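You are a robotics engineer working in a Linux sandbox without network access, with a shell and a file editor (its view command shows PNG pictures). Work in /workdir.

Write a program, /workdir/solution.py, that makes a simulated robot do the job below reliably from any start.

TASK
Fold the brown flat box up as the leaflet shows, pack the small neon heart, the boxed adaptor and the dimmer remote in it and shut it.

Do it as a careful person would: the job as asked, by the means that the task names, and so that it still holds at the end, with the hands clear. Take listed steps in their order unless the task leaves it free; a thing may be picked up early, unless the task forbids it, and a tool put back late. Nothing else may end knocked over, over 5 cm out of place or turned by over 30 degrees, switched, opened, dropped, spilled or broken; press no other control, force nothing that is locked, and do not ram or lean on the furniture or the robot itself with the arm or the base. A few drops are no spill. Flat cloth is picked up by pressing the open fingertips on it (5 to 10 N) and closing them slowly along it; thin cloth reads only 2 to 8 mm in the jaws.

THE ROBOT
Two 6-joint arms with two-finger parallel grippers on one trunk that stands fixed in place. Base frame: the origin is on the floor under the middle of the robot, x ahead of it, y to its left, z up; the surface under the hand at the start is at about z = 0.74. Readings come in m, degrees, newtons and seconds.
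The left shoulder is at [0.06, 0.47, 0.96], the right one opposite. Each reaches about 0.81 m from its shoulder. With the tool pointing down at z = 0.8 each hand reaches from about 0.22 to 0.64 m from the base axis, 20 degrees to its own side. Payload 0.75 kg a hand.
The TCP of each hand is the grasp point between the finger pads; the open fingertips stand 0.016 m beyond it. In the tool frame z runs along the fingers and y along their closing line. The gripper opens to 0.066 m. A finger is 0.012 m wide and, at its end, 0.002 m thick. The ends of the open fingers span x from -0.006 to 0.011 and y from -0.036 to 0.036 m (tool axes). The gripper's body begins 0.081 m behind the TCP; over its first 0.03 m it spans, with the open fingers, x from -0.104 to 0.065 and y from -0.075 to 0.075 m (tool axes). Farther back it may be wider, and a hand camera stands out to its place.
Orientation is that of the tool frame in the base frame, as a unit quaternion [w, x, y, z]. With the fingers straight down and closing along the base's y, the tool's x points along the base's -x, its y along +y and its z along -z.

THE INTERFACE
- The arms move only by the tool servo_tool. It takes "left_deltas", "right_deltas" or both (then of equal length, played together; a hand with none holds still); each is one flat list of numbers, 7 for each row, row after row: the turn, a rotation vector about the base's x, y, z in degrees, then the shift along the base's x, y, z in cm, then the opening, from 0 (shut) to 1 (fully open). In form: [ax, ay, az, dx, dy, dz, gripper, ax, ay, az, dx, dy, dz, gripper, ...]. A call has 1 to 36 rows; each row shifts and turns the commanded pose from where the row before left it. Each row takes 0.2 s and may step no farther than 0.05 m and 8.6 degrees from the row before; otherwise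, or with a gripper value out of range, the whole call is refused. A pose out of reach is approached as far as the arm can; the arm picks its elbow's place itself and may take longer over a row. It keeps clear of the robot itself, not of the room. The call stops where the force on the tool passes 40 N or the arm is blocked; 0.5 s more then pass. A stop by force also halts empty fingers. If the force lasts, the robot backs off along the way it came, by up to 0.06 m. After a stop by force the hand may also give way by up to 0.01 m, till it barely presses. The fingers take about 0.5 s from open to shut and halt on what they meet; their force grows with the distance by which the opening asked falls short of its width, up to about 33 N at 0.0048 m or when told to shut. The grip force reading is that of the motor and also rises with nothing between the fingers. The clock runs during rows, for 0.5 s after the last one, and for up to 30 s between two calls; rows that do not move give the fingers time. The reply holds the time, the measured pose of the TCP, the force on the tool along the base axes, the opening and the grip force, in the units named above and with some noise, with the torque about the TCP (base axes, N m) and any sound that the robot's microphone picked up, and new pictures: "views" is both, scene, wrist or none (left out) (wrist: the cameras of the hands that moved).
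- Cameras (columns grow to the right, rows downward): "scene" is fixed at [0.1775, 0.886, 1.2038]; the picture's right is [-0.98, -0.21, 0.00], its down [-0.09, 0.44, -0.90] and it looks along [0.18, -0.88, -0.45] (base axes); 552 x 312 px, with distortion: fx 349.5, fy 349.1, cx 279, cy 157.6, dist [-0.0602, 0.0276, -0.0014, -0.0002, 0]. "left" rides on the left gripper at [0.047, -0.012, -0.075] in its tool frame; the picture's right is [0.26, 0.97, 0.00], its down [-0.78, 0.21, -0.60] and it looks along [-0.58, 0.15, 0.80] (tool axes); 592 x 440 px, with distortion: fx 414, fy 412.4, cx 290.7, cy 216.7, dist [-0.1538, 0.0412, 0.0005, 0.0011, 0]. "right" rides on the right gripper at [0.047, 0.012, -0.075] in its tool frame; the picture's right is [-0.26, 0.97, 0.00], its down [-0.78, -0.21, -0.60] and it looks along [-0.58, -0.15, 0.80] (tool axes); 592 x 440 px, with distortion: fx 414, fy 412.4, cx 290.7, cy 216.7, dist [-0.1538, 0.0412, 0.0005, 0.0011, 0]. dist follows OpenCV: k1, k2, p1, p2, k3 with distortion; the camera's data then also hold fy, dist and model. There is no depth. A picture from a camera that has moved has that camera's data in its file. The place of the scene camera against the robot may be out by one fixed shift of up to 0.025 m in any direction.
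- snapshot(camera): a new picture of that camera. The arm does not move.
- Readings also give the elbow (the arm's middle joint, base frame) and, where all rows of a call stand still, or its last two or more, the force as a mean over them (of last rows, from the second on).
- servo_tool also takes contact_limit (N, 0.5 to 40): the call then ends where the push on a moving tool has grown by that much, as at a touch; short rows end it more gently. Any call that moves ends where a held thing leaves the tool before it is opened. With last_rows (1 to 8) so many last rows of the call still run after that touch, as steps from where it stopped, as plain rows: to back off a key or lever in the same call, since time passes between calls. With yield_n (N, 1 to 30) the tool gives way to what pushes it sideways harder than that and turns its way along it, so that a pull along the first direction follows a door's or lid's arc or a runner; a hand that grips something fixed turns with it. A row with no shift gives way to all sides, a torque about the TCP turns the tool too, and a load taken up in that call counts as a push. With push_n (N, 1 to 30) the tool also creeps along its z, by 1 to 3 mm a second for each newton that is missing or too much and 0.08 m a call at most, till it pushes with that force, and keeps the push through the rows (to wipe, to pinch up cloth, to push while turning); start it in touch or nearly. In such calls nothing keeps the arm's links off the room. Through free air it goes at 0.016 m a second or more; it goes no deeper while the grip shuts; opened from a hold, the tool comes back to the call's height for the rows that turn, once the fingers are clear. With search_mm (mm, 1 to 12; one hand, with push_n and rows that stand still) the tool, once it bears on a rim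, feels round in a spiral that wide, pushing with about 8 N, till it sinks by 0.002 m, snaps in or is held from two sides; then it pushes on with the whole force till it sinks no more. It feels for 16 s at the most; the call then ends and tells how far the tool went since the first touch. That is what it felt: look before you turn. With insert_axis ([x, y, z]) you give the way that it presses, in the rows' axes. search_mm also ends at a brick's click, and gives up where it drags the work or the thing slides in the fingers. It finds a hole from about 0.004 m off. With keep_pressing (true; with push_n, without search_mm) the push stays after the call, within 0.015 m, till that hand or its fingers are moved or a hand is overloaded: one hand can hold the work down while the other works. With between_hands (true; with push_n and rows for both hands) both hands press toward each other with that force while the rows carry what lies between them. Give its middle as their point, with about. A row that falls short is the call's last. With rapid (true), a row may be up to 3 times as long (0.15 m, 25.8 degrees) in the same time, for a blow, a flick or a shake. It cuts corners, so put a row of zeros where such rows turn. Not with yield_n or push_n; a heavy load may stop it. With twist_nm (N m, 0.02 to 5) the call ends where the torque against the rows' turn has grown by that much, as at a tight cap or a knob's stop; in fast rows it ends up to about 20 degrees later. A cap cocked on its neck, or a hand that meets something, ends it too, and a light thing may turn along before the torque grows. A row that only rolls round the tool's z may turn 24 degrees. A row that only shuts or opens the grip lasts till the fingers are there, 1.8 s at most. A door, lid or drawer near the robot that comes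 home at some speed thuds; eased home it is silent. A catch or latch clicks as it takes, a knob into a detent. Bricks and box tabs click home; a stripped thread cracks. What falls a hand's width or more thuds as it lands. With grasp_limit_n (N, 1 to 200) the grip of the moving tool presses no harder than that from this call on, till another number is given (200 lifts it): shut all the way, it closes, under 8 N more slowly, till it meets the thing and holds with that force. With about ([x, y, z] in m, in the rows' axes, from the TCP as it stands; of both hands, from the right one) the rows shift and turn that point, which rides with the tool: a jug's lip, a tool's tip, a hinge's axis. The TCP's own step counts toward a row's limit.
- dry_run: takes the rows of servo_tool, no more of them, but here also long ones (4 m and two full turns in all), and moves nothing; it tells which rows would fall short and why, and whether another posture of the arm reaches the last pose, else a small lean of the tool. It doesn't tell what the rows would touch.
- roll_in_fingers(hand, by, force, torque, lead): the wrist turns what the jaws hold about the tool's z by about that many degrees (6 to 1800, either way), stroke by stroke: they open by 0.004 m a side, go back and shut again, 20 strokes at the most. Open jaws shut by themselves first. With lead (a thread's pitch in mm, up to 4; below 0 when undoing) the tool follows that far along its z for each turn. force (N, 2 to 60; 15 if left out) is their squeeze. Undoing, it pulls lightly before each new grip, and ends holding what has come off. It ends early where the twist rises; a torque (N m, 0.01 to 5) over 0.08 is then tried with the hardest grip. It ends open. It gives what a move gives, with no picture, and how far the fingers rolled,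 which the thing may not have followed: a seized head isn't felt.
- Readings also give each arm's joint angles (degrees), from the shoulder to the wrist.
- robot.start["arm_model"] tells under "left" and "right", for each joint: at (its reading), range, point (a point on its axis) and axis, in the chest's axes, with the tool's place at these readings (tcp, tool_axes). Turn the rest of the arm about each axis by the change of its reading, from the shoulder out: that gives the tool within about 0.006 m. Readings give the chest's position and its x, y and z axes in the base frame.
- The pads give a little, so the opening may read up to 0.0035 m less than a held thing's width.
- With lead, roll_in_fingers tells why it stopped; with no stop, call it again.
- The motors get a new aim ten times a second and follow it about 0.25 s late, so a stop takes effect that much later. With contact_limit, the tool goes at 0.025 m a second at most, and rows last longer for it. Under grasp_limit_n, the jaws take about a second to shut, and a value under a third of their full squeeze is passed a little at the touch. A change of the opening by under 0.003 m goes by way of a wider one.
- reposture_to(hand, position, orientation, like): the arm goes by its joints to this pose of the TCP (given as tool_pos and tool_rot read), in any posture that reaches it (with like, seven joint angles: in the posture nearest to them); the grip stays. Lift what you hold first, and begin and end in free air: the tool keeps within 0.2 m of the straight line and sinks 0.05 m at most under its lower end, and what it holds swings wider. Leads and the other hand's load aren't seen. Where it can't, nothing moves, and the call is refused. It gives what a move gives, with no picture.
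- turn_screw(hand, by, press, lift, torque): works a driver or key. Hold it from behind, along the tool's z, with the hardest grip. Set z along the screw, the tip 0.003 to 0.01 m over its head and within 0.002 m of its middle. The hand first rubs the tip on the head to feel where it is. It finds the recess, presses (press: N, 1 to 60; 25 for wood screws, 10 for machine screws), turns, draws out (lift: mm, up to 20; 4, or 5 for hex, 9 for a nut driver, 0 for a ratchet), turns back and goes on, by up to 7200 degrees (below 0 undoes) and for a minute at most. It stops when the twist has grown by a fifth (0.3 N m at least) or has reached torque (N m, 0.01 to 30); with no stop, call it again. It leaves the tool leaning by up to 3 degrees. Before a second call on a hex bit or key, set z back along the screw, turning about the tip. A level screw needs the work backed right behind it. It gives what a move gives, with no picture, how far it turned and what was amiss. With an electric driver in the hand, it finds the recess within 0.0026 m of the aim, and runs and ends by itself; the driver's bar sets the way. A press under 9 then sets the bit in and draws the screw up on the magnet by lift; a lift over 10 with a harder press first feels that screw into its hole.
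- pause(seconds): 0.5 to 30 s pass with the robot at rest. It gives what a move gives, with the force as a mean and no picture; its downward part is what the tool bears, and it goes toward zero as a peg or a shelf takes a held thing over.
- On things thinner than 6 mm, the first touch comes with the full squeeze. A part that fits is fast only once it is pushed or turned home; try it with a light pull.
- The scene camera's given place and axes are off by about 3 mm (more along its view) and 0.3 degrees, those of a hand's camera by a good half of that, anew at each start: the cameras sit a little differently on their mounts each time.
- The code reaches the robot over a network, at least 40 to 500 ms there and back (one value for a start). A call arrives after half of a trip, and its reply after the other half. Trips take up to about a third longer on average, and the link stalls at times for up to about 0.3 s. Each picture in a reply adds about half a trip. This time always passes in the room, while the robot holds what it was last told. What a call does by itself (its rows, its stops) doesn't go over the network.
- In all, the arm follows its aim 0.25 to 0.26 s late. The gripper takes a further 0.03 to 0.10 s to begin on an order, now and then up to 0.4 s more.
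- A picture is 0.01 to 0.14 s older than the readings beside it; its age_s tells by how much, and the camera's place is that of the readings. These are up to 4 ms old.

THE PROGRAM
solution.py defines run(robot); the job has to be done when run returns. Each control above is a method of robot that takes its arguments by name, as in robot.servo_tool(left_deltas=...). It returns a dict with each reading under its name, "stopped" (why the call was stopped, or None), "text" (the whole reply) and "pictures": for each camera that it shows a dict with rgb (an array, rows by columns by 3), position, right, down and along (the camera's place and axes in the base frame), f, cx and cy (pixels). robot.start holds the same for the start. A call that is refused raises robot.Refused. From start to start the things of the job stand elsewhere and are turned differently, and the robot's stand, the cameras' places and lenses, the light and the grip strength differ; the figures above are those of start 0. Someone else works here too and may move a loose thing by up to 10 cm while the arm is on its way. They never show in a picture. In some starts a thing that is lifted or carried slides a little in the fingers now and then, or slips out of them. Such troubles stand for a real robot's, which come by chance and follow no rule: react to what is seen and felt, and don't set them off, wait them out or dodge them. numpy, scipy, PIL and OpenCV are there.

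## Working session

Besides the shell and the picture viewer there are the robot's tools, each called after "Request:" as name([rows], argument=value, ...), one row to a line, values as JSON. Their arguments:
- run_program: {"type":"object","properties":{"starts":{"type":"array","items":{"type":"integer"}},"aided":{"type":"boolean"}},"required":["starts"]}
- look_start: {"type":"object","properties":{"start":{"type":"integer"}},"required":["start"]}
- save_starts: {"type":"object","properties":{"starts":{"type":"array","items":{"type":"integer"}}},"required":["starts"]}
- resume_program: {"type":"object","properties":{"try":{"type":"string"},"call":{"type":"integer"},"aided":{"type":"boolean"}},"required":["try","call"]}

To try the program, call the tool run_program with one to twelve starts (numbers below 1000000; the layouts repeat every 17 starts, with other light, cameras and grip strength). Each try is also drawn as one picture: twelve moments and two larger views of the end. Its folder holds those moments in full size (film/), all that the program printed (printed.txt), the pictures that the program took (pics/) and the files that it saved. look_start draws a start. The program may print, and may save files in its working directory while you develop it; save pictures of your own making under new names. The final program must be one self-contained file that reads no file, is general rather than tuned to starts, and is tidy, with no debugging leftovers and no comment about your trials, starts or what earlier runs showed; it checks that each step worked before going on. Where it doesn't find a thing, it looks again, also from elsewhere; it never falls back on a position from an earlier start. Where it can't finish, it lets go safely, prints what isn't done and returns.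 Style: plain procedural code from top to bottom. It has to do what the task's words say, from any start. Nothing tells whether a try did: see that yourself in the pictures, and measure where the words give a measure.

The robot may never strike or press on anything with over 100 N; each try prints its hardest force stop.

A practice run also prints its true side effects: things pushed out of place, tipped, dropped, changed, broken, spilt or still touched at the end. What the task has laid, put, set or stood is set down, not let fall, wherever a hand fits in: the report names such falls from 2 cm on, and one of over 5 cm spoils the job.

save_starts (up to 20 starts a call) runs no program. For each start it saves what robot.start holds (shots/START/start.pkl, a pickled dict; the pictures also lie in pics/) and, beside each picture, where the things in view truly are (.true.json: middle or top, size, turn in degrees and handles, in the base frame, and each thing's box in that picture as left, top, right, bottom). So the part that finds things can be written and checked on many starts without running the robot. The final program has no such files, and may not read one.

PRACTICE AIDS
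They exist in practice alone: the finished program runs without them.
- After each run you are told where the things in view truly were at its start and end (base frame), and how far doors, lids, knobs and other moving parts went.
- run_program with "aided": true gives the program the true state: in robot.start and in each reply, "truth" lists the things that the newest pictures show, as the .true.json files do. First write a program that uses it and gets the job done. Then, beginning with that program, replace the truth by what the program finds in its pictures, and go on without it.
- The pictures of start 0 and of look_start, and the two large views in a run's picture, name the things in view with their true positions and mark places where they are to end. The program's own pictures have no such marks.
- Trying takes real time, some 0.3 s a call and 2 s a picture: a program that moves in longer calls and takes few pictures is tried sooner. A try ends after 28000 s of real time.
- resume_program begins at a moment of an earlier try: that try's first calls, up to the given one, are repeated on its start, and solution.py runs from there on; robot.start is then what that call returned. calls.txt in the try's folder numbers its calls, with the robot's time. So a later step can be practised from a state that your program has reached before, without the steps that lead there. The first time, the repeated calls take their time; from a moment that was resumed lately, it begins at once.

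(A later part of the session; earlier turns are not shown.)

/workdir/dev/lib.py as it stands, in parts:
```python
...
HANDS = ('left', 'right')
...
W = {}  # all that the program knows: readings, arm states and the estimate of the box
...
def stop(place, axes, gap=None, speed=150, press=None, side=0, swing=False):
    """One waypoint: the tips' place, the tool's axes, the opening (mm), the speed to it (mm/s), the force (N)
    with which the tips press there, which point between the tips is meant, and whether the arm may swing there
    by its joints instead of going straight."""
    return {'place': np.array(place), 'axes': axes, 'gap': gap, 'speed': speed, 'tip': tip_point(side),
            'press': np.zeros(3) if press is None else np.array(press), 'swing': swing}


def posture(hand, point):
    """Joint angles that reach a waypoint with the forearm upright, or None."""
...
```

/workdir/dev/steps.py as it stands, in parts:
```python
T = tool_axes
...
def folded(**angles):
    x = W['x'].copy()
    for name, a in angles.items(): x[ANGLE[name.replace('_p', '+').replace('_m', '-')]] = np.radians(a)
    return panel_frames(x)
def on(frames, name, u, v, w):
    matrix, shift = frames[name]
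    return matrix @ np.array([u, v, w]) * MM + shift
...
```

```bash
cd /workdir; cat src/10_head.py src/20_model.py src/30_arms.py
```

```text
"""Fold a flat mailer box, pack three things in it and shut it."""
import cv2
import numpy as np
from scipy.ndimage import map_coordinates
from scipy.spatial.transform import Rotation

MM = 0.001
HANDS = ('left', 'right')
UP = np.array([0., 0., 1.])
W = {}  # all that the program knows: readings, arm states and the estimate of the box


class Trouble(Exception):
    """A step that cannot be done."""


def unit(v):
    v = np.asarray(v, float)
    return v / np.linalg.norm(v)


def turn(axis, degrees):
    return spin(unit(axis) * np.radians(degrees))


def spin(vector):
    return cv2.Rodrigues(np.asarray(vector, float))[0]


def unspin(matrix):
    return Rotation.from_matrix(matrix).as_rotvec()


def sin(degrees):
    return np.sin(np.radians(degrees))


def cos(degrees):
    return np.cos(np.radians(degrees))


# ---------------------------------------------------------------- the box
# Box frame: origin on the table under the middle of the floor panel, v towards the lid, u across.
# Each panel: parent, a point on its crease, the crease's axis and the flat outline (mm).

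CARD = 3.0
HALF_U, HALF_V, WALL = 96.5, 81.7, 53.0


def mirrored(half):
    return half + [(-u, v) for u, v in reversed(half)]


def make_panels():
    panels = {
        'floor': (None, (0, 0), (1, 0), mirrored([(96.5, -81.7), (96.5, 81.7)])),
        'front': ('floor', (0, -81.7), (-1, 0), mirrored([(96.5, -134.7), (96.5, -81.7)])),
        'top': ('front', (0, -134.7), (-1, 0), mirrored([(93.3, -141.6), (93.6, -134.7)])),
        'inner': ('top', (0, -141.6), (-1, 0), mirrored([
            (35.5, -192.8), (36.5, -195.8), (69, -195.8), (70, -192.8), (91, -192.8), (93.3, -141.6)])),
        'back': ('floor', (0, 81.7), (1, 0), mirrored([(96.5, 81.7), (96.5, 134.7)])),
        'lid': ('back', (0, 134.7), (1, 0), mirrored([(92.2, 134.7), (92.2, 287.5)])),
        'flap': ('lid', (0, 287.5), (1, 0), mirrored([(87.5, 287.5), (75.6, 333)]))}
    ear = [(99, 78.3), (147.8, 78.3), (147.8, 118.5), (137.8, 138.4), (99, 138.4)]
    wing = [(92.2, 140), (97.9, 141.1), (113, 151.5), (126.3, 169.8), (137.1, 190.8), (137.1, 264), (92.2, 281.8)]
    side = [(96.5, -78.3), (149.7, -78.3), (149.7, 78.3), (96.5, 78.3)]
    for s, tag in ((1, '+'), (-1, '-')):
        panels['side' + tag] = ('floor', (96.5 * s, 0), (0, -s), [(u * s, v) for u, v in side][::s])
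        panels['front ear' + tag] = ('side' + tag, (0, -78.3), (-1, 0), [(u * s, -v) for u, v in ear][::-s])
        panels['back ear' + tag] = ('side' + tag, (0, 78.3), (1, 0), [(u * s, v) for u, v in ear][::s])
        panels['wing' + tag] = ('lid', (92.2 * s, 0), (0, -s), [(u * s, v) for u, v in wing][::s])
    return panels


PANELS = make_panels()
CREASES = list(PANELS)[1:]
SLOTS = [[(u, -77.6), (u, -72.8), (u + 37, -72.8), (u + 37, -77.6)] for u in (34.8, -71.8)]

# Layout of the estimate: box x, y, yaw, table height; for each hand its joints' zero errors
# and its camera's mounting error; the creases' angles; the play of the arm in one picture.
BOX = slice(0, 4)
ZEROS = {'left': slice(4, 10), 'right': slice(16, 22)}
MOUNT = {'left': slice(10, 16), 'right': slice(22, 28)}
ANGLE = {name: 28 + i for i, name in enumerate(CREASES)}
PLAY = slice(28 + len(CREASES), 34 + len(CREASES))
SIZE = PLAY.stop


def box_frame(x=None):
    x = W['x'] if x is None else x
    return np.array([x[0], x[1], x[3]]), spin([0, 0, x[2]])


def at(u, v, w):
    """The place in the room of a point given in mm in the box frame."""
    origin, axes = box_frame()
    return origin + axes @ np.array([u, v, w]) * MM


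def along(u, v, w):
    """The direction in the room of a direction in the box frame."""
    return box_frame()[1] @ unit([u, v, w])


def panel_frames(x):
    """For each panel the rigid motion (matrix, shift) from flat coordinates (m) to the room."""
    origin, axes = box_frame(x)
    frames = {'floor': (axes, origin)}
    for name in CREASES:
        parent, point, axis, _ = PANELS[name]
        pivot = np.array([*point, CARD / 2]) * MM
        fold = spin(np.array([*axis, 0]) * x[ANGLE[name]])
        matrix, shift = frames[parent]
        frames[name] = (matrix @ fold, shift + matrix @ (pivot - fold @ pivot))
    return frames


# ---------------------------------------------------------------- the arms

JOINTS = [0, 1, 3, 4, 5, 6]
OPENING = 0.066
TIP = np.array([0.005, 0., 0.0175])  # middle between the fingers' ends, in the tool frame
SAG = np.radians([0., -0.3, 1.0, 0., -0.45, 0.])  # how far the joints rest from their aim
STICK = np.radians([0.22, 0.8, 0.55, 0.1, 0.25, 0.35])  # how far they trail it through friction
STIFFNESS = np.degrees([1.5, 2.9, 2.3, 0.8, 2.2, 0.25])  # N m per radian


def read_pose(hand):
    reading = W['reading']
    w, x, y, z = reading[hand + '_tool_rot']
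    return np.array(reading[hand + '_tool_pos']), Rotation.from_quat([x, y, z, w]).as_matrix()


def set_up_arms(start):
    chest, axes = np.array(start['chest position']), np.array(start['chest axes'])
    for hand in HANDS:
        model = start['arm_model'][hand]
        joint_axes = np.array(model['axis'])[JOINTS] @ axes
        W[hand] = {
            'home': np.radians(model['at'])[JOINTS], 'range': np.radians(model['range'])[JOINTS],
            'points': chest + np.array(model['point'])[JOINTS] @ axes,
            'axes': joint_axes / np.linalg.norm(joint_axes, axis=1)[:, None],
            'tcp': chest + np.array(model['tcp']) @ axes,
            'tool': Rotation.from_matrix((np.array(model['tool_axes']) @ axes).T).as_matrix(),
            'aim': read_pose(hand), 'lead': np.zeros(6), 'grip': 1.0, 'press': np.zeros(3)}


def forward(hand, q):
    """The TCP's place, the tool's axes and the Jacobian at joint angles q."""
    arm = W[hand]
    matrix, shift, points, axes = np.eye(3), np.zeros(3), [], []
    for point, axis, angle in zip(arm['points'], arm['axes'], q - arm['home']):
        points.append(matrix @ point + shift)
        axes.append(matrix @ axis)
        step = spin(axes[-1] * angle)
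        matrix, shift = step @ matrix, step @ (shift - points[-1]) + points[-1]
    tcp = matrix @ arm['tcp'] + shift
    return tcp, matrix @ arm['tool'], np.vstack([np.cross(axes, tcp - np.array(points)).T, np.array(axes).T])


def inverse(hand, tcp, axes, q):
    """Joint angles near q that reach a pose, and by how much (m) they miss it."""
    weight = np.array([1, 1, 1, 0.1, 0.1, 0.1])
    low, high = W[hand]['range'].T
    for _ in range(40):
        place, tool, jacobian = forward(hand, q)
        miss = np.r_[tcp - place, unspin(axes @ tool.T)] * weight
        if np.linalg.norm(miss) < 3e-5:
            break
        jacobian = jacobian * weight[:, None]
        step = np.linalg.solve(jacobian.T @ jacobian + 1e-5 * np.eye(6), jacobian.T @ miss)
        q = np.clip(q + step * min(1, 0.3 / np.abs(step).max()), low + 0.02, high - 0.02)
    return q, np.linalg.norm(miss)


def motor_angles(hand):
    """The joint readings, refined with the finer reading of the tool's pose."""
    q = np.radians(W['reading'][hand + '_joint angles'])[JOINTS]
    place, tool, jacobian = forward(hand, q)
    tcp, axes = read_pose(hand)
    weight = np.array([1, 1, 1, 0.1, 0.1, 0.1])
    jacobian = jacobian * weight[:, None]
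    miss = np.r_[tcp - place, unspin(axes @ tool.T)] * weight
    return q + np.linalg.solve(jacobian.T @ jacobian + 3e-3 * np.eye(6), jacobian.T @ miss)


def tip_point(side):
    """A point on the line between the fingers' ends, so many mm from its middle, in the tool frame."""
    return TIP + [0, side * MM, 0]


def tip_pose(hand, side=0):
    """Where the fingers' ends truly are, and the tool's true axes."""
    tcp, axes, _ = forward(hand, motor_angles(hand) + W['x'][ZEROS[hand]])
    return tcp + axes @ tip_point(side), axes


def width(hand):
    return W['reading'][hand + '_gripper_width']


def tool_axes(pointing, closing):
    """Tool axes with the fingers along 'pointing' and their closing line near 'closing'."""
    z = unit(pointing)
    x = unit(np.cross(closing, z))
    return np.column_stack([x, np.cross(z, x), z])


def stop(place, axes, gap=None, speed=150, press=None, side=0, swing=False):
    """One waypoint: the tips' place, the tool's axes, the opening (mm), the speed to it (mm/s), the force (N)
    with which the tips press there, which point between the tips is meant, and whether the arm may swing there
    by its joints instead of going straight."""
    return {'place': np.array(place), 'axes': axes, 'gap': gap, 'speed': speed, 'tip': tip_point(side),
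            'press': np.zeros(3) if press is None else np.array(press), 'swing': swing}


def posture(hand, point):
    """Joint angles that reach a waypoint with the forearm upright, or None."""
    tcp = point['place'] - point['axes'] @ point['tip']
    x, y, _ = tcp - 0.15 * point['axes'][:, 2] - W[hand]['points'][0]
    waist = np.degrees(np.arctan2(y, x)) * (-1 if hand == 'left' else 1)
    for roll in (0, 110, -110):
        q, miss = inverse(hand, tcp, point['axes'], np.radians([waist, 25, 95, 0, 60, roll]))
        if miss < 0.001:
            return q
    return None


def straight(hand, q, point, least):
    """The joint angles along a straight way to a waypoint."""
    tcp, axes, _ = forward(hand, q)
    place = tcp + axes @ point['tip']
    shift, twist = point['place'] - place, unspin(point['axes'] @ axes.T)
    pace = point['speed'] * MM * 0.2
    count = int(np.ceil(max(np.linalg.norm(shift) / pace, np.linalg.norm(twist) / min(0.11, pace * 12), least) - 0.02))
    path = []
    for t in np.arange(1, count + 1) / count:
        tool = spin(twist * t) @ axes
        q, miss = inverse(hand, place + shift * t - tool @ point['tip'], tool, q)
        if miss > 0.004:
            raise Trouble(f'the {hand} hand cannot reach {point["place"].round(3)}')
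        path.append(q)
    return path


def swinging(hand, q, point, least):
    """The joint angles along a swing of the joints to a waypoint."""
    goal = posture(hand, point)
    if goal is None:
        raise Trouble(f'the {hand} hand cannot reach {point["place"].round(3)}')
    rates = [forward(hand, q + (goal - q) * t)[2] @ (goal - q) for t in (0, 0.5, 1)]
    count = int(np.ceil(max(least, *(max(np.linalg.norm(r[:3]) / 0.04, np.linalg.norm(r[3:]) / 0.135) for r in rates))))
    return [q + (goal - q) * t for t in np.arange(1, count + 1) / count]


def plan(hand, stops):
    """Cut a path into rows: the motors' angles, the opening and the force for each."""
    arm = W[hand]
    zeros = W['x'][ZEROS[hand]]
    q, grip, press, rows = arm.get('goal', motor_angles(hand)) + zeros, arm['grip'], arm['press'], []
    for point in stops:
        new_grip = grip if point['gap'] is None else min(1.0, point['gap'] * MM / OPENING)
        least = max(abs(new_grip - grip) / 0.5, np.linalg.norm(point['press'] - press) / 6, 0.5)
        path = (swinging if point['swing'] else straight)(hand, q, point, least)
        for t, q in zip(np.arange(1, len(path) + 1) / len(path), path):
            rows.append((q - zeros, grip + (new_grip - grip) * t, press + (point['press'] - press) * t, point['tip']))
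        grip, press = new_grip, point['press']
    return rows


def deltas(hand, rows):
    """Turn planned rows into servo_tool's rows, leading each joint by its sag and friction."""
    arm = W[hand]
    before, out = arm.get('goal', motor_angles(hand)), []
    for q, grip, press, tip in rows:
        arm['lead'] = np.clip(arm['lead'] + 6 * (q - before), -STICK, STICK)
        _, axes, jacobian = forward(hand, q)
        torques = jacobian.T @ np.r_[press, np.cross(axes @ tip, press)]
        tcp, axes, _ = forward(hand, q + arm['lead'] - SAG + torques / STIFFNESS)
        shift, swing = tcp - arm['aim'][0], unspin(axes @ arm['aim'][1].T)
        part = min(1, 0.049 / max(np.linalg.norm(shift), 1e-9), np.radians(8.5) / max(np.linalg.norm(swing), 1e-9))
        arm['aim'] = (arm['aim'][0] + shift * part, spin(swing * part) @ arm['aim'][1])
        out += [*np.degrees(swing * part), *(shift * part * 100), grip]
        before = q
        arm.update(goal=q, grip=grip, press=press)
    return [float(value) for value in out]


def move(left=(), right=(), free=(), **options):
    """Play a path with one hand or both. The hands named in 'free' end in free air,
    so what they miss their goal by is taken as an error of the aim."""
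    paths = {hand: plan(hand, stops) for hand, stops in zip(HANDS, (left, right)) if len(stops)}
    count = max(len(rows) for rows in paths.values())
    for first in range(0, count, 36):
        span = range(first, min(count, first + 36))
        rows = {hand + '_deltas': deltas(hand, [path[min(i, len(path) - 1)] for i in span])
                for hand, path in paths.items()}
        W['reading'] = W['robot'].servo_tool(**rows, **options)
        debug_call(paths)
        if W['reading']['stopped'] or 'out of reach' in W['reading']['text']:
            for hand in paths:
                W[hand].update(aim=read_pose(hand), goal=motor_angles(hand), lead=SAG.copy(), press=np.zeros(3))
            return False
    for hand in free:
        learn_aim(hand)
    return True


def learn_aim(hand):
    arm = W[hand]
    q = motor_angles(hand)
    tcp, axes, _ = forward(hand, q + arm['lead'] - SAG)
    arm.update(aim=(tcp, axes), goal=q)


def go(hand, *stops, free=True, **options):
    return move(**{hand: stops}, free=[hand] if free else [], **options)


def settle(hand, point, within=1.5):
    """Go to a waypoint in free air and correct till the tips are within so many mm of it, sideways."""
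    for _ in range(4):
        go(hand, point)
        place, axes = tip_pose(hand)
        if np.linalg.norm((place + axes @ (point['tip'] - TIP) - point['place'])[:2]) < within * MM:
            break


def stay(hand):
    """Let the next path begin where the hand has got to."""
    W[hand]['goal'] = motor_angles(hand)


def touched(hand, side, way, point, spread):
    """Correct the estimate: a fingertip touches a plane of the box frame, given by its normal and a point."""
    q = motor_angles(hand)
    tcp, axes, jacobian = forward(hand, q + W['x'][ZEROS[hand]])
    lever = axes @ tip_point(side)
    slope = np.zeros(SIZE)
    slope[ZEROS[hand]] = np.r_[way, np.cross(lever, way)] @ jacobian
    slope[BOX] = -way[0], -way[1], -np.cross(tcp + lever - box_frame()[0], way)[2], -way[2]
    gain = W['P'] @ slope / (slope @ W['P'] @ slope + (spread * MM) ** 2)
    W['x'] = W['x'] + gain * (way @ (point - tcp - lever))
    W['P'] = W['P'] - np.outer(gain, slope @ W['P'])
```

```bash
cd /workdir; cat dev/steps.py; cat dev/g1.py; cat dev/debug.py; cat dev/fake.py; cat dev/build.py
```

```text
T = tool_axes
DOWN = -UP
def look(tag='', hand=None):
    if hand: take_picture(hand)
    else: W['robot'].snapshot(camera='scene')
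    t = DBG.get('truth_now', {})
    if hand and 'brown flat box' not in t or tag.split(' ')[0] in ANGLE and tag.split(' ')[0] not in t:
        W['robot'].snapshot(camera='scene'); t = dict(t, **DBG.get('truth_now', {})); DBG['truth_now'] = t
    show(tag); b = true_box()
    if b is not None: W['x'][:3] = b
    for k, v in t.items():
        if k in ANGLE: W['x'][ANGLE[k]] = np.radians(v['now'])
def angle(name): return np.degrees(W['x'][ANGLE[name]])
def reach(hand, point, within=2.5, tries=3):
    for _ in range(tries):
        if not go(hand, point): return False
        place, axes = tip_pose(hand)
        if np.linalg.norm(place + axes @ (point['tip'] - TIP) - point['place']) < within * MM: break
    return True
def wait(seconds): W['reading'] = W['robot'].pause(seconds=seconds)
def rise(hand, z=0.87):
    p, A = tip_pose(hand)
    go(hand, stop([p[0], p[1], max(p[2], z)], A))
def park(hand):
    rise(hand)
    go(hand, stop([0.33, -0.25 if hand == 'right' else 0.4, 0.97], T(DOWN, [0, 1, 0]), 66, swing=True))
def press_on(hand, u, v, w, A, f=12, gap=66):
    go(hand, stop(at(u, v, w + 100), A, gap, swing=True)); settle(hand, stop(at(u, v, w + 18), A, speed=120), 2)
    go(hand, stop(at(u, v, w - 3), A, speed=25), free=False)
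    stay(hand); p = tip_pose(hand)[0]
    go(hand, stop(p, A, press=DOWN * f), free=False)
    return p
def let_go(hand, up=0.09):
    stay(hand); p, A = tip_pose(hand)
    go(hand, stop(p + UP * 0.015, A, speed=50), stop(p + UP * up, A))
def drag(goal):
    both = abs(goal[2] - np.degrees(W['x'][2])) > 4
    grips = {'left': (0, 150 if both else 40 if angle('back ear+') < 30 else 190, T(along(0, -0.3, -1), along(1, 0, 0)))}
    if both: grips['right'] = (-30, -160, T(along(0, 0.55, -1), along(1, 0, 0)))
    Q = spin([0, 0, np.radians(goal[2]) - W['x'][2]]) if both else np.eye(3)
    o = box_frame()[0]; paths = {}
    for hand, (u, v, A) in grips.items():
        p = press_on(hand, u, v, 3, A, 8, 20)
        p2 = np.r_[goal[:2], o[2]] + Q @ (p - o)
        paths[hand] = (p, p2, A)
    n = max(np.linalg.norm(p2 - p) for p, p2, A in paths.values())
    move(**{h: [stop(p2, Q @ A, speed=60 * np.linalg.norm(p2 - p) / n + 1, press=DOWN * 8 + 5 * unit(p2 - p))] for h, (p, p2, A) in paths.items()})
    for hand in paths: let_go(hand)
    W['x'][:2] = goal[:2]
    if both: park('right')
    look('dragged', 'left')
def cycle(name, crease, out, length, flip, over):
    hand = 'left'; theta = angle(name); fork = theta > 52; flat = theta < 3
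    crease, out = np.array(crease, float), np.array(out, float)
    axes = lambda beta: T(along(*(out * sin(beta)), -cos(beta)), flip * along(*out, 0))
    inside = min(45, 61 - length * cos(theta)) if fork else 60 - length if theta < 20 else 8
    gap = min(66, inside + length * cos(theta) + (6 if theta < 20 else 12)) if not fork else 66
    spot = crease - out * inside
    tip = -flip * gap / 2; f = DOWN * (18 if out[0] > 0 else 11); b0 = -3.6 if flat else -2
    pose = lambda b, g, ask=None, **k: stop(p, axes(b), ask, **{'speed': 30, 'press': f, 'side': -g / 2 * flip, **k})
    go(hand, stop(at(*spot, 80), axes(b0), gap, side=tip, swing=True), grasp_limit_n=200)
    settle(hand, stop(at(*spot, max(20, 8 + length * sin(theta))), axes(b0), side=tip))
    go(hand, stop(at(*spot, 12), axes(b0), speed=60, side=tip), stop(at(*spot, 1.5), axes(b0), speed=20, side=tip), free=False)
    stay(hand); log = []
    if flat:
        p = tip_pose(hand, -tip)[0]
        go(hand, stop(p, axes(b0), press=DOWN * 3, side=-tip), stop(p - along(*out, 0) * 0.009, axes(b0), speed=20, press=DOWN * 3, side=-tip), free=False)
        stay(hand); m = tip_pose(hand)[0] + DOWN * 0.0005
        go(hand, stop(m, axes(b0), press=f), *[stop(m, axes(b0 + 0.3 * k), 66 - 1.4 * k, press=f) for k in range(1, 9)], free=False, grasp_limit_n=7)
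        stay(hand); p = tip_pose(hand, -width(hand) / MM / 2 * flip)[0]
    else:
        p = tip_pose(hand, tip)[0]
        go(hand, pose(b0, gap), free=False)
        if not fork: go(hand, pose(b0, gap), pose(b0, gap - 6, gap - 20), free=False, grasp_limit_n=5)
    if fork:
        b = 32; g = (inside * sin(over) + 1.5 + 1.5 * cos(over)) / sin(over - b)
        go(hand, pose(b, 66, speed=40), *[pose(b, x, x, speed=12) for x in np.linspace(66, g, 8)[1:]], free=False)
        wait(5); r = W['reading']; log += ['fork g%.0f w%.0f N%.0f z%.0f' % (g, width(hand) * 1000, r[hand + '_finger_force'], r[hand + '_force'][2])]
        if DBG.get('held'): tell('held')
        go(hand, pose(b, 60, 60, speed=60, press=DOWN * 6), pose(0, 66, 66, speed=60, press=DOWN * 2), free=False)
        stay(hand); go(hand, stop(p + UP * 0.09, axes(0), side=-33 * flip))
    else:
        still = 0
        for b in ([8, 16, 22, 28, 34, 40] if flat else [12, 24, 36]) + [46] * 12:
            g = width(hand) / MM
            go(hand, pose(b, g, max(0, g - 12)), free=False, grasp_limit_n=16 if b == 46 and theta > 20 else 9)
            r = W['reading']; log += ['|b%d w%.0f N%.0f z%.0f' % (b, width(hand) * 1000, r[hand + '_finger_force'], r[hand + '_force'][2])]
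            if r[hand + '_finger_force'] < 1 and theta < 20: break
            still = still + 1 if b >= 46 and abs(g - width(hand) / MM) < 1.5 else 0
            if still > 3 or width(hand) < 0.016 and b >= 36: break
        g = width(hand) / MM
        stay(hand); p = tip_pose(hand, -g / 2 * flip)[0]
        back = max(0, b - 30) if g > 20 else 0; wide = min(66, g + 25)
        go(hand, pose(b, g + 5, min(66, g + 5), press=DOWN * 8), pose(back, wide, wide, speed=60, press=DOWN * 4), stop(p + UP * 0.09, axes(0), 66, side=-wide / 2 * flip), grasp_limit_n=200)
    print(*log); look(name + ' rest', 'left')
def fold(name, crease, out, length, flip, over, enough):
    for k in range(9):
        cycle(name, crease, out, length, flip, over)
        if angle(name) > enough: return
        if angle(name) > enough - 8: over += 4
    raise Trouble(name)
def ear(s, e, flip, top=135):
    name = ('front' if e < 0 else 'back') + ' ear' + '-+'[s > 0]
    def pose(a, w, out=0, **k):
        d = np.array([-s * sin(a), e * cos(a), 0]); n = np.array([cos(a), s * e * sin(a), 0])
        return stop(at(*(np.array([s * (96.5 + out), e * 78.3, w]) + 35 * d)), T(DOWN, flip * along(*n)), **k)
    out = 40 * cos(angle('side' + name[-1])) - 35 * sin(angle(name))
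    go('left', pose(0, 120, out, gap=44, swing=True)); settle('left', pose(0, 68, out), 3)
    go('left', pose(0, 22, out, speed=60), pose(0, 22, 0, gap=0, speed=15), free=False, grasp_limit_n=200)
    go('left', *[pose(a, 22, speed=80) for a in np.linspace(0, top, 14)[1:]], free=False)
    wait(4)
    go('left', *[pose(a, 22, speed=80) for a in np.linspace(top, 80, 6)[1:]], pose(80, 24, gap=25), free=False)
    go('left', pose(80, 70), pose(80, 120, gap=66))
    look(name, 'left')
def right_finger(v, w, gap, tilt, which, u=0, **k):
    A = T(along(0, sin(tilt), -cos(tilt)), along(0, 1, 0))
    return stop(at(u, v, w), A, gap, side=which * gap / 2, **k)
def front_up():
    A = T(DOWN, along(-1, 0, 0))
    go('left', stop(at(-98, 25, 120), A, 40, swing=True), stop(at(-98, 25, 70), A))
    go('left', stop(at(-98, 25, 22), A, speed=60), stop(at(-96.5, 25, 22), A, 0, speed=15), free=False)
    go('left', stop(at(-96.5, 25, 60), A, speed=50), free=False)
    N = lambda v, w, **k: right_finger(v, w, 66, 45, -1, -40, **k)
    go('right', N(-250, 110, swing=True), N(-225, 55))
    go('right', N(-180, 12, speed=60))
    go('left', stop(at(-96.5, 25, 23), A, speed=50), free=False)
    go('right', N(-165, 18, speed=40), N(-140, 30, speed=40), N(-110, 42, speed=40))
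    reach('right', N(-82, 42, speed=40)); wait(4); tell('front held')
    go('right', N(-130, 42, speed=80), N(-190, 80), N(-240, 110)); look('front rest', 'right')
def carry(goal):
    stay('left'); p, A = tip_pose('left')
    o, R = box_frame(); Q = spin([0, 0, np.radians(goal[2]) - W['x'][2]])
    go('left', stop(np.r_[goal[:2], o[2]] + Q @ (p - o), Q @ A, speed=60), free=False)
    W['x'][:3] = goal[0], goal[1], np.radians(goal[2])
def roll():
    F = lambda v, w, gap=50, tilt=5, **k: right_finger(v, w, gap, tilt, 1, -15, **k)
    go('right', F(-200, 130, 66, tilt=15)); look('carried', 'right')
    reach('right', F(-175, 60, tilt=15, speed=80))
    go('right', F(-125, 80, tilt=10, speed=50), F(-90, 90, speed=50))
    DBG['quiet'] = False
    go('right', F(-61, 90, speed=40), F(-45, 76, speed=40)); reach('right', F(-40, 61, speed=40), tries=2); tell('b')
    reach('right', F(-48, 44, 38, 3, speed=20), tries=2); tell('c')
    if angle_now('inner') + angle_now('top') < 105: raise Trouble('roll')
    reach('right', F(-60, 31, 25, 2, speed=20), tries=2); tell('d')
    go('right', F(-72, 26, 12, 2, speed=20)); tell('e')
    go('right', F(-78, 26, 0, 2, speed=20), free=False); tell('f')
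    wait(3)
    go('right', F(-66, 28, 24, 2, speed=20), free=False); DBG['quiet'] = True
    go('right', F(-66, 70, 24, 2), F(-66, 130, 66, 2)); look('opened', 'right')
def angle_now(name): return DBG['truth'][name]['now']
def left_off():
    stay('left'); p, A = tip_pose('left')
    go('left', stop(p + UP * 0.002, A, 30), stop(p + UP * 0.11, A))
def hold_front():
    press_on('right', -10, -78.5, 56, T(along(0, 0.58, -1), along(1, 0, 0)), 10)
def folded(**angles):
    x = W['x'].copy()
    for name, a in angles.items(): x[ANGLE[name.replace('_p', '+').replace('_m', '-')]] = np.radians(a)
    return panel_frames(x)
def on(frames, name, u, v, w):
    matrix, shift = frames[name]
    return matrix @ np.array([u, v, w]) * MM + shift
def flap_pose(back, lid, flap, depth=20, **k):
    f = folded(back=back, lid=lid, flap=flap); M = f['flap'][0]
    return stop(on(f, 'flap', 0, 333 - depth, 1.5), T(-M[:, 1], M[:, 2]), **k)
def back_up():
    def grip(pitch, w=28, **k):
        return stop(at(-15, -81.7 + 3.5 * cos(pitch) - w * sin(pitch), w * cos(pitch) + 3.5 * sin(pitch)), T(along(0, sin(pitch), -cos(pitch)), along(0, 1, 0)), **k)
    go('right', grip(3, 130, gap=30, swing=True)); settle('right', grip(3, 70), 2)
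    go('right', grip(2, speed=60), grip(2, gap=0, speed=15), grip(15, speed=20), free=False); tell('pitched')
    N = lambda v, w, gap=66, **k: stop(at(0, v, w), T(along(0, -1, -1), along(0, -1, 1)), gap, side=-gap / 2, **k)
    go('left', N(385, 130, swing=True), N(365, 55)); go('left', N(322, 12, speed=60), N(305, 12, speed=60))
    go('right', grip(1, speed=25), free=False)
    go('right', grip(1, gap=30), grip(1, 110)); hold_front(); tell('shovel')
    go('left', N(300, 30, speed=40), flap_pose(10, 2, 33, gap=30, speed=30), flap_pose(10, 2, 33, gap=0, speed=30), free=False); tell('flap pinched w%.1f' % (width('left') * 1000))
    go('left', *[flap_pose(b, 8, max(5, 40 - b), speed=100) for b in range(20, 91, 10)], free=False); wait(4); tell('back held')
    go('left', *[flap_pose(b, 3, 0, speed=100) for b in (80, 70, 60, 52)], flap_pose(52, 3, 0, gap=40), flap_pose(52, 3, 0, -60, gap=66))
    look('back rest', 'left')
def wing(s, top=150):
    name = 'wing' + '-+'[s > 0]; back, lid = angle('back'), angle('lid')
    def pose(a, flip, off=0, **k):
        f = folded(**{'back': back, 'lid': lid, name: a}); M = f[name][0]
        z = -(cos(20) * M[:, 1] + s * sin(20) * M[:, 0])
        return stop(on(f, name, s * 122, 250, 1.5) - off * MM * z, T(z, flip * M[:, 2]), **k)
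    for flip in (1, -1):
        try: plan('left', [pose(0, flip, 80, swing=True)] + [pose(a, flip) for a in range(0, top + 1, 15)]); break
        except Trouble: pass
    go('left', pose(0, flip, 130, gap=60, swing=True), pose(0, flip, 50)); go('left', pose(0, flip, speed=60))
    go('left', pose(0, flip, gap=0, speed=15), free=False); w = width('left')
    go('left', *[pose(a, flip, speed=80) for a in np.linspace(0, top, 14)[1:]], free=False); wait(4); tell('wing held w%.1f' % (w * 1000))
    go('left', *[pose(a, flip, speed=80) for a in np.linspace(top, 88, 6)[1:]], pose(88, flip, gap=20), pose(88, flip, 70), pose(88, flip, 130, gap=66))
    look(name + ' rest', 'left')
def flap(low=12, top=135):
    back, lid = angle('back'), angle('lid')
    go('left', flap_pose(back, lid, 0, -80, gap=60, swing=True), flap_pose(back, lid, 0, -20)); go('left', flap_pose(back, lid, 0, speed=60))
    go('left', flap_pose(back, lid, 0, gap=0, speed=15), free=False)
    go('left', *[flap_pose(back + (low - back) * t, lid, top * t, speed=80) for t in np.linspace(0, 1, 12)[1:]], free=False); wait(4); tell('flap held')
    go('left', *[flap_pose(low + (45 - low) * t, lid, top + (80 - top) * t, speed=80) for t in np.linspace(0, 1, 6)[1:]], flap_pose(45, lid, 80, gap=30), flap_pose(45, lid, 80, -60))
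    rise('left', 1.0); look('flap rest', 'left')
def pusher(back, lid, tilt=30, off=0, **k):
    f = folded(back=back, lid=lid); a = max(back + lid, 75)
    p = on(f, 'lid', 0, 287.5, 0) - 25 * MM * along(0, cos(a), sin(a)) + MM * (5 * sin(a) + off) * along(0, sin(a), -cos(a))
    return stop(p, T(along(0, -sin(tilt), -cos(tilt)), along(-1, 0, 0)), 66, **k)
def shut():
    b, l = angle('back'), angle('lid')
    s = pusher(b, l, off=25); s2 = dict(s, place=s['place'] + UP * 0.06, swing=True)
    go('left', s2, s)
    DBG['quiet'] = False
    go('left', pusher(b, l, speed=60), pusher((b + 90) / 2, l + 13, speed=80), pusher(90, l + 26, speed=80)); tell('s1')
    for lid in (55, 68, 78, 84, 90):
        go('left', pusher(90, lid, speed=50)); tell('lid %d' % lid)
    reach('left', pusher(90, 91, speed=30)); wait(5); tell('pressed')
    DBG['quiet'] = True
    let_go('left'); tell('released'); wait(3); let_go('right'); tell('end')
def run(robot):
    restore(robot); DBG['quiet'] = True; DBG['held'] = True
    park('right'); rise('left')
    drag((0.365, 0.22, 0))
    fold('side+', (96.5, 0), (1, 0), 53.2, 1, 150, 85)
    drag((0.395, 0.22, np.degrees(W['x'][2])))
    fold('side-', (-96.5, -20), (-1, 0), 53.2, -1, 150, 85)
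    drag((0.365, 0.22, np.degrees(W['x'][2])))
    checkpoint('sides')
    for s in (1, -1):
        go('left', stop(at(s * 96, -20, 150), T(DOWN, along(-s, 0, 0)), swing=True))
        press_on('right', -s * 70, -178, 3, T(along(0, 0.55, -1), along(1, 0, 0)), gap=20)
        ear(s, -1, -s)
        let_go('right')
    front_up()
    carry((0.372, 0.11, 0))
    checkpoint('front')
    roll()
    left_off()
    checkpoint('rolled')
    if angle('inner') < 80: return
    hold_front()
    ear(1, 1, 1); ear(-1, 1, -1)
    let_go('right')
    checkpoint('backears')
    back_up()
    checkpoint('back')
    wing(1); wing(-1)
    checkpoint('wings')
    flap()
    checkpoint('flap')
    shut()

import pickle, base64, zlib, time
np.set_printoptions(precision=3, suppress=True, linewidth=200)
DBG = {'calls': 0, 'pics': [], 'truth': {}, 'quiet': False}
SHORT = {'left side': 'side-', 'right side': 'side+', 'front wall': 'front', 'back wall': 'back', 'wall top': 'top', 'inner wall': 'inner',
         'left front ear': 'front ear-', 'right front ear': 'front ear+', 'left back ear': 'back ear-', 'right back ear': 'back ear+',
         'lid': 'lid', 'lid flap': 'flap', 'left lid wing': 'wing-', 'right lid wing': 'wing+'}


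def wrap(robot):
    def proxy(name):
        def call(**k):
            if name != 'dry_run':
                DBG['calls'] += 1
            r = getattr(robot, name)(**k)
            if 'truth' in r:
                DBG['truth_now'] = things(r)
                DBG['truth'].update(things(r))
            return r
        return staticmethod(call)
    if 'truth' in robot.start:
        DBG['truth'].update(things(robot.start))
    return type('R', (), dict({n: proxy(n) for n in ('servo_tool', 'snapshot', 'pause', 'dry_run', 'reposture_to')}, start=robot.start, Refused=robot.Refused))


def things(r):
    t = r['truth']
    t = t['things'] if isinstance(t, dict) else t
    return {SHORT.get(a['name'].replace('brown flat box ', ''), a['name']): a for a in t}


def in_box(p):
    o, A = box_frame()
    return A.T @ (p - o) * 1000


def debug_call(paths):
    r = W['reading']
    if DBG['quiet'] and not r['stopped'] and 'click' not in r['text'] and 'thud' not in r['text'] and 'out of reach' not in r['text']:
        return
    s = '#%d t%.0f' % (DBG['calls'], r['clock'])
    for h in paths:
        p, A = tip_pose(h)
        g, B, _ = forward(h, W[h]['goal'] + W['x'][ZEROS[h]])
        R = box_frame()[1].T
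        s += ' %s %s e%s F%s w%.1f' % (h[0], in_box(p).round(1), (R @ (p - g - B @ TIP) * 1000).round(1), (R @ r[h + '_force']).round(0), width(h) * 1000)
    extra = [l for l in r['text'].split('\n') if not l.startswith(('left_', 'right_', 'clock', 'chest', 'left joints', 'right joints'))]
    import re
    print(s, re.sub(r'stops so far: \d+, the hardest at \d+ N', '', ' '.join(extra)))


def debug_picture(picture):
    n = len(DBG['pics'])
    DBG['pics'].append(n)
    with open('pic_%03d.pkl' % DBG['calls'], 'wb') as f:
        pickle.dump(dict(picture=picture, W={k: v for k, v in W.items() if k != 'robot'}, truth=DBG.get('truth_now')), f)


def tell(tag='', cam='scene'):
    W['robot'].snapshot(camera=cam); show(tag)


def show(tag):
    t = DBG.get('truth_now', {})
    b = t.get('brown flat box')
    print('T%d' % DBG['calls'], tag, b and (*b['centre'], b['yaw'], b['tilt']), ' '.join('%s=%.0f' % (k.replace('ont ear', 'e').replace('ack ear', 'e'), v['now']) for k, v in sorted(t.items()) if abs(v.get('now', 0)) > 2))


def true_box():
    t = DBG['truth_now']
    if 'brown flat box' in t:
        b = t['brown flat box']
        return np.array([b['centre'][0], b['centre'][1], np.radians(b['yaw'])])


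def checkpoint(tag):
    print('CHECKPOINT', tag, DBG['calls'])
    with open('ck_%s.pkl' % tag, 'wb') as f:
        pickle.dump(({k: v for k, v in W.items() if k != 'robot'}, DBG['calls']), f)


def restore(robot):
    state, DBG['calls'] = pickle.loads(zlib.decompress(base64.b64decode(RESUME)))
    W.update(state)
    for h in HANDS: W[h].setdefault('press', np.zeros(3))
    W['robot'] = wrap(robot)


def debug_fit(picture, n, share, x):
    if not DBG['quiet'] or share < 0.8:
        print('fit', picture['hand'], n, round(share, 2), x[BOX], np.degrees(x[ZEROS[picture['hand']]]))

"""Runs solution.py against an ideal arm, to catch planning errors."""
import sys, pickle, os, numpy as np, traceback
G = {}; exec(compile(open('/workdir/solution.py').read(), 'solution.py', 'exec'), G)
os.makedirs('/workdir/tmp/fake', exist_ok=True); os.chdir('/workdir/tmp/fake')
W = G['W']; S = {'t': 0, 'calls': 0}
start = pickle.load(open('/workdir/shots/%s/start.pkl' % (sys.argv[1] if len(sys.argv) > 1 else 4), 'rb'))
def reading():
    r = dict(W['reading'], stopped=None, text='', clock=S['t'], pictures=start['pictures']); r.pop('truth', None)
    for h in G['HANDS']:
        if 'goal' not in W[h]: continue
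        q = W[h]['goal']; p, A, _ = G['forward'](h, q); x, y, z, w = G['Rotation'].from_matrix(A).as_quat()
        r.update({h + '_tool_pos': p, h + '_tool_rot': [w, x, y, z], h + '_joint angles': np.insert(np.degrees(q), 2, 0),
                  h + '_gripper_width': max(0.002, W[h]['grip'] * 0.066), h + '_finger_force': 5.0, h + '_force': np.zeros(3)})
    return r
class R:
    Refused = Exception
    start = start
    def servo_tool(**k):
        S['t'] += 0.7 + 0.2 * len(k.get('left_deltas') or k['right_deltas']) / 7; S['calls'] += 1
        return reading()
    def snapshot(**k): return reading()
    def pause(seconds): S['t'] += seconds; return reading()
G['tell'] = lambda *a, **k: None; G['true_box'] = lambda: None; G['debug_call'] = lambda p: None
G['DBG']['truth'] = __import__('collections').defaultdict(lambda: {'now': 80})
G['show'] = lambda tag: None
def fl(tag='', hand=None):
    n = tag.split(' rest')[0]
    if n == 'back': W['x'][G['ANGLE'][n]] = 0.9
    elif n in G['ANGLE']: W['x'][G['ANGLE'][n]] = min(W['x'][G['ANGLE'][n]] + 0.58, 1.75)
G['look'] = fl; G['angle0'] = G['angle']; G['angle'] = lambda n: 90 if n == 'inner' else G['angle0'](n)
try: G['run'](R)
except Exception: print(traceback.format_exc()[-900:])
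print('fake', S)
"""build.py main.py [checkpoint.pkl]: dev build of solution.py"""
import sys, glob, base64, zlib, pickle
t = ''.join(open(f).read() for f in sorted(glob.glob('src/[1-8]*.py'))) + open('dev/debug.py').read()
if len(sys.argv) > 2:
    s, n = pickle.load(open(sys.argv[2], 'rb')); s['reading'] = {k: v for k, v in s['reading'].items() if k != 'pictures'}
    t += 'RESUME = %r\n' % base64.b64encode(zlib.compress(pickle.dumps((s, n)))).decode(); print('resume at call', n)
else: t += 'RESUME = None\n'
open('dev/lib.py', 'w').write(t)
t += open('dev/steps.py').read() + open(sys.argv[1]).read()
open('solution.py', 'w').write(t); compile(t, 's', 'exec')
```

```bash
cd /workdir; cat src/40_see.py; cat dev/e3.py; cat dev/m.py dev/pv.py; ls runs; ls runs/029_start4 | head -30
```

```text
# ---------------------------------------------------------------- seeing the box

CAMERA_PLACE = np.array([0.047, -0.0125, -0.0754])
CAMERA_AXES = Rotation.from_matrix([[0.255, -0.776, -0.577], [0.967, 0.205, 0.151], [0., -0.596, 0.803]]).as_matrix()


def set_up_estimate():
    W['x'] = np.zeros(SIZE)
    W['x'][3] = 0.74
    spread = np.full(SIZE, 1e-4)
    spread[BOX] = 0.03, 0.03, 0.1, 0.001
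    for hand in HANDS:
        spread[ZEROS[hand]] = np.radians([0.6, 0.5, 0.6, 1.0, 2.5, 2.5])
        spread[MOUNT[hand]] = [0.001] * 3 + [0.003] * 3
    W['P'] = np.diag(spread ** 2)


def doubt(index, spread):
    """Widen the estimate's spread of some values, as after a thing was touched."""
    index = np.arange(SIZE)[index]
    W['P'][index, index] += np.square(spread)


def take_picture(hand):
    """A hand camera's picture together with the arm's state."""
    picture = dict(W['robot'].snapshot(camera=hand)['pictures'][hand])
    picture.update(hand=hand, q=motor_angles(hand), width=width(hand))
    debug_picture(picture)
    return picture


def camera_pose(picture, x):
    """The camera's place and axes, and their derivative (shift, turn) by the estimate."""
    hand = picture['hand']
    flip = np.diag([1, 1 if hand == 'left' else -1, 1])
    tcp, axes, jacobian = forward(hand, picture['q'] + x[ZEROS[hand]] + x[PLAY])
    mount = x[MOUNT[hand]]
    place = tcp + axes @ (flip @ CAMERA_PLACE + mount[:3])
    view = axes @ spin(mount[3:]) @ flip @ CAMERA_AXES @ np.diag([flip[1, 1], 1, 1])
    slope = np.zeros((6, SIZE))
    jacobian[:3] += np.cross(jacobian[3:].T, place - tcp).T
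    slope[:, ZEROS[hand]] = slope[:, PLAY] = jacobian
    slope[:, MOUNT[hand]] = np.kron(np.eye(2), axes)
    return place, view, slope


def project(picture, place, view, points):
    """Pixels of points, and whether they lie in the picture."""
    local = (points - place) @ view
    depth = np.maximum(local[..., 2], 1e-3)
    a, b = local[..., 0] / depth, local[..., 1] / depth
    k1, k2, p1, p2 = picture['dist'][:4]
    r2 = a * a + b * b
    bend = 1 + k1 * r2 + k2 * r2 * r2
    column = picture['f'] * (a * bend + 2 * p1 * a * b + p2 * (r2 + 2 * a * a)) + picture['cx']
    row = picture['fy'] * (b * bend + p1 * (r2 + 2 * b * b) + 2 * p2 * a * b) + picture['cy']
    rows, columns = picture['rgb'].shape[:2]
    seen = (local[..., 2] > 0.02) & (r2 < 1.5) & (column > 2) & (column < columns - 3) & (row > 2) & (row < rows - 3)
    return np.stack([column, row], -1), seen


def flat_edges():
    """Points along the flat blank's outline, with the outline's direction at them (m)."""
    outlines = [np.array(panel[3], float) for panel in PANELS.values()]
    points, ways = [], []
    for outline in outlines + [np.array(slot) for slot in SLOTS]:
        for a, b in zip(outline, np.roll(outline, -1, 0)):
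            count = max(1, int(np.linalg.norm(b - a) / 4))
            way = unit(b - a)
            for t in (np.arange(count) + 0.5) / count:
                point = a + (b - a) * t
                beside = point + 4 * np.array([way[1], -way[0]])
                covered = any(cv2.pointPolygonTest(o.astype('f4'), beside, False) >= 0 for o in outlines)
                if not covered or not any(outline is o for o in outlines):
                    points.append([*point, CARD])
                    ways.append([*way, 0])
    return np.array(points) * MM, np.array(ways)


FLAT_POINTS, FLAT_WAYS = flat_edges()


def brownness(rgb):
    rgb = cv2.GaussianBlur(rgb.astype('f4'), (0, 0), 0.7)
    return 0.3 * rgb[..., 0] + 0.7 * rgb[..., 1] - rgb[..., 2]


def robot_mask(rgb):
    """Pixels on or next to the black parts of the robot."""
    dark = (cv2.GaussianBlur(rgb.max(2), (0, 0), 1) < 60).astype('u1')
    return cv2.dilate(cv2.morphologyEx(dark, cv2.MORPH_OPEN, np.ones((7, 7))), np.ones((9, 9))).astype('f4')


def sample(image, pixels, outside):
    return map_coordinates(image, [pixels[..., 1], pixels[..., 0]], order=1, cval=outside)


def fit_flat(picture):
    """Correct the estimate by the flat blank's outline in one picture."""
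    W['x'][PLAY] = 0
    W['P'][PLAY] = W['P'][:, PLAY] = 0
    doubt(PLAY, np.radians(0.07))
    brown, mask = brownness(picture['rgb']), robot_mask(picture['rgb'])
    prior, firmness = W['x'], np.linalg.inv(W['P'])
    x = prior.copy()
    for reach in (40, 40, 30, 20, 12, 8, 5, 3, 3):
        place, view, slope = camera_pose(picture, x)
        origin, axes = box_frame(x)
        points = origin + FLAT_POINTS @ axes.T
        pixels, seen = project(picture, place, view, points)
        gradient = np.stack([project(picture, place, view, points + e * 1e-5)[0] - pixels for e in np.eye(3)], -1) / 1e-5
        way = np.einsum('nij,nj->ni', gradient, FLAT_WAYS @ axes.T)
        normal = np.c_[-way[:, 1], way[:, 0]] / (np.linalg.norm(way, axis=1)[:, None] + 1e-9)
        steps = np.arange(-reach - 1.5, reach + 1.6, 0.5)
        line = pixels[:, None] + normal[:, None] * steps[:, None]
        profile = sample(brown, line, np.nan)
        drop = np.nan_to_num(profile[:, :-6] - profile[:, 6:]) * (sample(mask, line[:, 3:-3], 1) < 0.01)
        steps = steps[3:-3]
        best = np.argmax((drop * np.exp(-(steps / (1.5 * reach)) ** 2))[:, 1:-1], 1) + 1
        a, b, c = (drop[np.arange(len(best)), best + k] for k in (-1, 0, 1))
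        offset = steps[best] + 0.5 * np.clip(0.5 * (a - c) / (a - 2 * b + c - 1e-9), -1, 1)
        seen &= sample(mask, pixels, 1) < 0.01
        good = seen & (b > 10)
        pull = np.einsum('ni,nij->nj', normal, gradient)[good]
        rows = -np.c_[pull, np.cross(points[good] - place, pull)] @ slope
        rows[:, [0, 1, 3]] = pull
        rows[:, 2] = np.cross(points[good] - origin, pull)[:, 2]
        offset, step, noise = offset[good], np.zeros(SIZE), max(0.6, reach / 6)
        for k in range(6):
            weight = 1 / (1 + ((offset - rows @ step) / (noise * (1 + 8 / (1 + k * k)))) ** 2) / (3 * noise) ** 2
            total = firmness + rows.T @ (rows * weight[:, None])
            step = np.linalg.solve(total, rows.T @ (weight * offset) + firmness @ (prior - x))
        x = x + step
    share = np.sum(np.abs(offset - rows @ step) < 1.2) / max(seen.sum(), 1)
    debug_fit(picture, seen.sum(), share, x)
    if share < 0.6 or seen.sum() < 40:
        return False
    W['x'], W['P'] = x, np.linalg.inv(total)
    return True

def begin(robot):
    W['robot'] = wrap(robot); W['reading'] = robot.start
    set_up_estimate(); set_up_arms(robot.start)
    b = DBG['truth']['brown flat box']
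    W['x'][:3] = b['centre'][0], b['centre'][1], np.radians(b['yaw'])
    W['P'][:3, :3] = np.diag([0.0005, 0.0005, 0.005]) ** 2
    T = tool_axes
    go('right', stop([0.33, -0.25, 1.0], T([0, 0, -1], [0, 1, 0])))
    for p, z, y in [((-40, 120, 250), (-.4, 0, -1), (0, 1, 0)), ((0, 130, 150), (0, 0, -1), (1, 0, 0)), ((-60, 60, 110), (0.2, -0.2, -1), (0.5, 1, 0)), ((-60, 60, 130), (0, 0, -1), (-0.6, 1, 0))]:
        settle('left', at(*p), T(along(*z), along(*y)), within=5)
        fit_flat(take_picture('left'))
    go('left', stop([0.33, 0.35, 1.0], T([0, 0, -1], [0, 1, 0])))
    for p, z, y in [((-40, -160, 200), (0, 0.1, -1), (-1, 0.3, 0)), ((-90, -120, 150), (0, 0.2, -1), (0, 1, 0)), ((0, -140, 100), (0, 0.4, -1), (-1, 0, 0))]:
        settle('right', at(*p), T(along(*z), along(*y)), within=5)
        fit_flat(take_picture('right'))
    print(W['x'], np.sqrt(np.diag(W['P'])))
    checkpoint('cal')
def run(robot):
    begin(robot)
import sys
from PIL import Image, ImageDraw
# montage: m.py out cols scale files...
out,cols,sc=sys.argv[1],int(sys.argv[2]),float(sys.argv[3]);fs=sys.argv[4:]
ims=[Image.open(f).convert('RGB') for f in fs]
ims=[i.resize((int(i.width*sc),int(i.height*sc)),Image.LANCZOS) for i in ims]
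w=max(i.width for i in ims);h=max(i.height for i in ims)
W=Image.new('RGB',(w*cols,h*((len(ims)+cols-1)//cols)))
for k,i in enumerate(ims):
    ImageDraw.Draw(i).text((3,3),'/'.join(fs[k].split('/')[-3::2]),fill=(255,255,0))
    W.paste(i,((k%cols)*w,(k//cols)*h))
W.save(out)
"""pv.py run cols scale [crop x0,y0,x1,y1] [calls...]: montage of the program's pictures"""
import sys,glob,pickle,cv2,numpy as np
run,cols,sc=glob.glob('runs/%s*'%sys.argv[1])[0],int(sys.argv[2]),float(sys.argv[3]);a=sys.argv[4:]
crop=[int(v) for v in a.pop(0).split(',')] if a and ',' in a[0] else [0,0,592,440]
ims=[]
for f in sorted(glob.glob(run+'/pic_*.pkl')):
    n=int(f[-7:-4])
    if a and str(n) not in a: continue
    im=pickle.load(open(f,'rb'))['picture']['rgb'][crop[1]:crop[3],crop[0]:crop[2]]
    im=cv2.resize((255*(im/255)**0.8).astype('u1'),None,fx=sc,fy=sc,interpolation=cv2.INTER_CUBIC if sc>1 else cv2.INTER_AREA);cv2.putText(im,str(n),(4,16),0,0.55,(255,255,0),2);ims.append(im)
H=max(i.shape[0] for i in ims);Wd=max(i.shape[1] for i in ims);ims=[np.pad(i,((0,H-i.shape[0]),(0,Wd-i.shape[1]),(0,0))) for i in ims]
while len(ims)%cols:ims.append(ims[0]*0)
cv2.imwrite('tmp/a.png',np.vstack([np.hstack(ims[i:i+cols]) for i in range(0,len(ims),cols)])[...,::-1])
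002_start7
003_start1
004_start4
005_start4
006_start4
007_start4
008_start4
009_start4
010_start4
011_start4
012_start4
013_start4
014_start4
015_start4
016_start4
017_start4
018_start4
019_start4
020_start10
020_start14
021_start4
022_start4
023_start4
024_start4
025_start4
026_start4
027_start4
028_start4
029_start4
030_start4
031_start4
032_start4
calls.txt
ck_ears.pkl
ck_front.pkl
ck_rolled.pkl
film
film.png
pics
printed.txt
solution.py
```

View /workdir/start0/pics/000_scene.png

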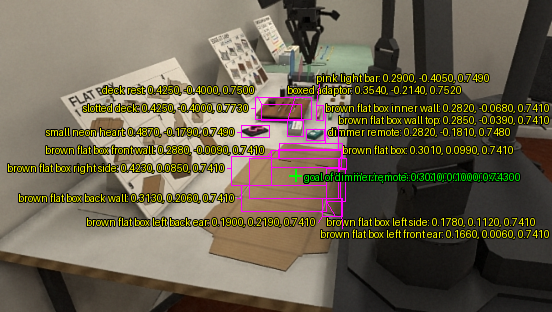

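```bash
cd /workdir; cat > tmp/t.py <<'E'
import sys; sys.argv=['x']
exec(open('/workdir/dev/lib.py').read()); exec(open('/workdir/dev/steps.py').read())
state,_=pickle.load(open('/workdir/runs/006_start4/ck_cal.pkl','rb')); W.update(state)
for h in HANDS: W[h].setdefault('press',np.zeros(3))
W['x'][:3]=0.372,0.11,0
for sg in (1,-1):
  for b in (10,20,30,40,50,60,70,80,90):
    f = folded(back=b, lid=8, flap=max(5,40-b)); M = f['flap'][0]
    s=stop(on(f,'flap',0,313,1.5), T(-M[:,1], sg*M[:,2]))
    q=posture('left',s)
    print(sg,b,s['place'],s['axes'][:,2],None if q is None else np.degrees(q).round())
E
python3 tmp/t.py
```

```text
1 10 [0.372 0.406 0.817] [-0.    -0.669 -0.743] [-15.  18. 128.  49.  59. 129.]
1 20 [0.372 0.393 0.851] [-0.    -0.669 -0.743] [-13.  12. 128.  48.  62. 136.]
1 30 [0.372 0.375 0.881] [-0.    -0.669 -0.743] [ -9.   7. 127.  47.  64. 142.]
1 40 [0.372 0.35  0.91 ] [-0.    -0.602 -0.799] [ -2.   1. 125.  42.  63. 155.]
1 50 [0.372 0.318 0.935] [-0.    -0.454 -0.891] None
1 60 [0.372 0.283 0.954] [-0.    -0.292 -0.956] [  22.   -2.  112.   17.   65. -165.]
1 70 [0.372 0.245 0.967] [-0.    -0.122 -0.993] [  33.    3.  101.    6.   72. -149.]
1 80 [0.372 0.205 0.972] [-0.     0.052 -0.999] [  42.   11.   89.   -2.   82. -138.]
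1 90 [0.372 0.165 0.971] [-0.     0.225 -0.974] [  49.   23.   73.   -9.   94. -131.]
-1 10 [0.372 0.406 0.817] [-0.    -0.669 -0.743] [-14.  19. 126.  49.  59. -50.]
-1 20 [0.372 0.393 0.851] [-0.    -0.669 -0.743] [-12.  13. 126.  48.  62. -43.]
-1 30 [0.372 0.375 0.881] [-0.    -0.669 -0.743] [ -9.   8. 125.  47.  64. -37.]
-1 40 [0.372 0.35  0.91 ] [-0.    -0.602 -0.799] [ -2.   3. 123.  42.  64. -24.]
-1 50 [0.372 0.318 0.935] [-0.    -0.454 -0.891] [  9.  -1. 118.  30.  63.  -5.]
-1 60 [0.372 0.283 0.954] [-0.    -0.292 -0.956] [ 21.  -0. 110.  17.  66.  15.]
-1 70 [0.372 0.245 0.967] [-0.    -0.122 -0.993] [32.  5. 99.  6. 72. 30.]
-1 80 [0.372 0.205 0.972] [-0.     0.052 -0.999] [41. 13. 87. -2. 82. 41.]
-1 90 [0.372 0.165 0.971] [-0.     0.225 -0.974] [48. 24. 71. -9. 95. 48.]
```

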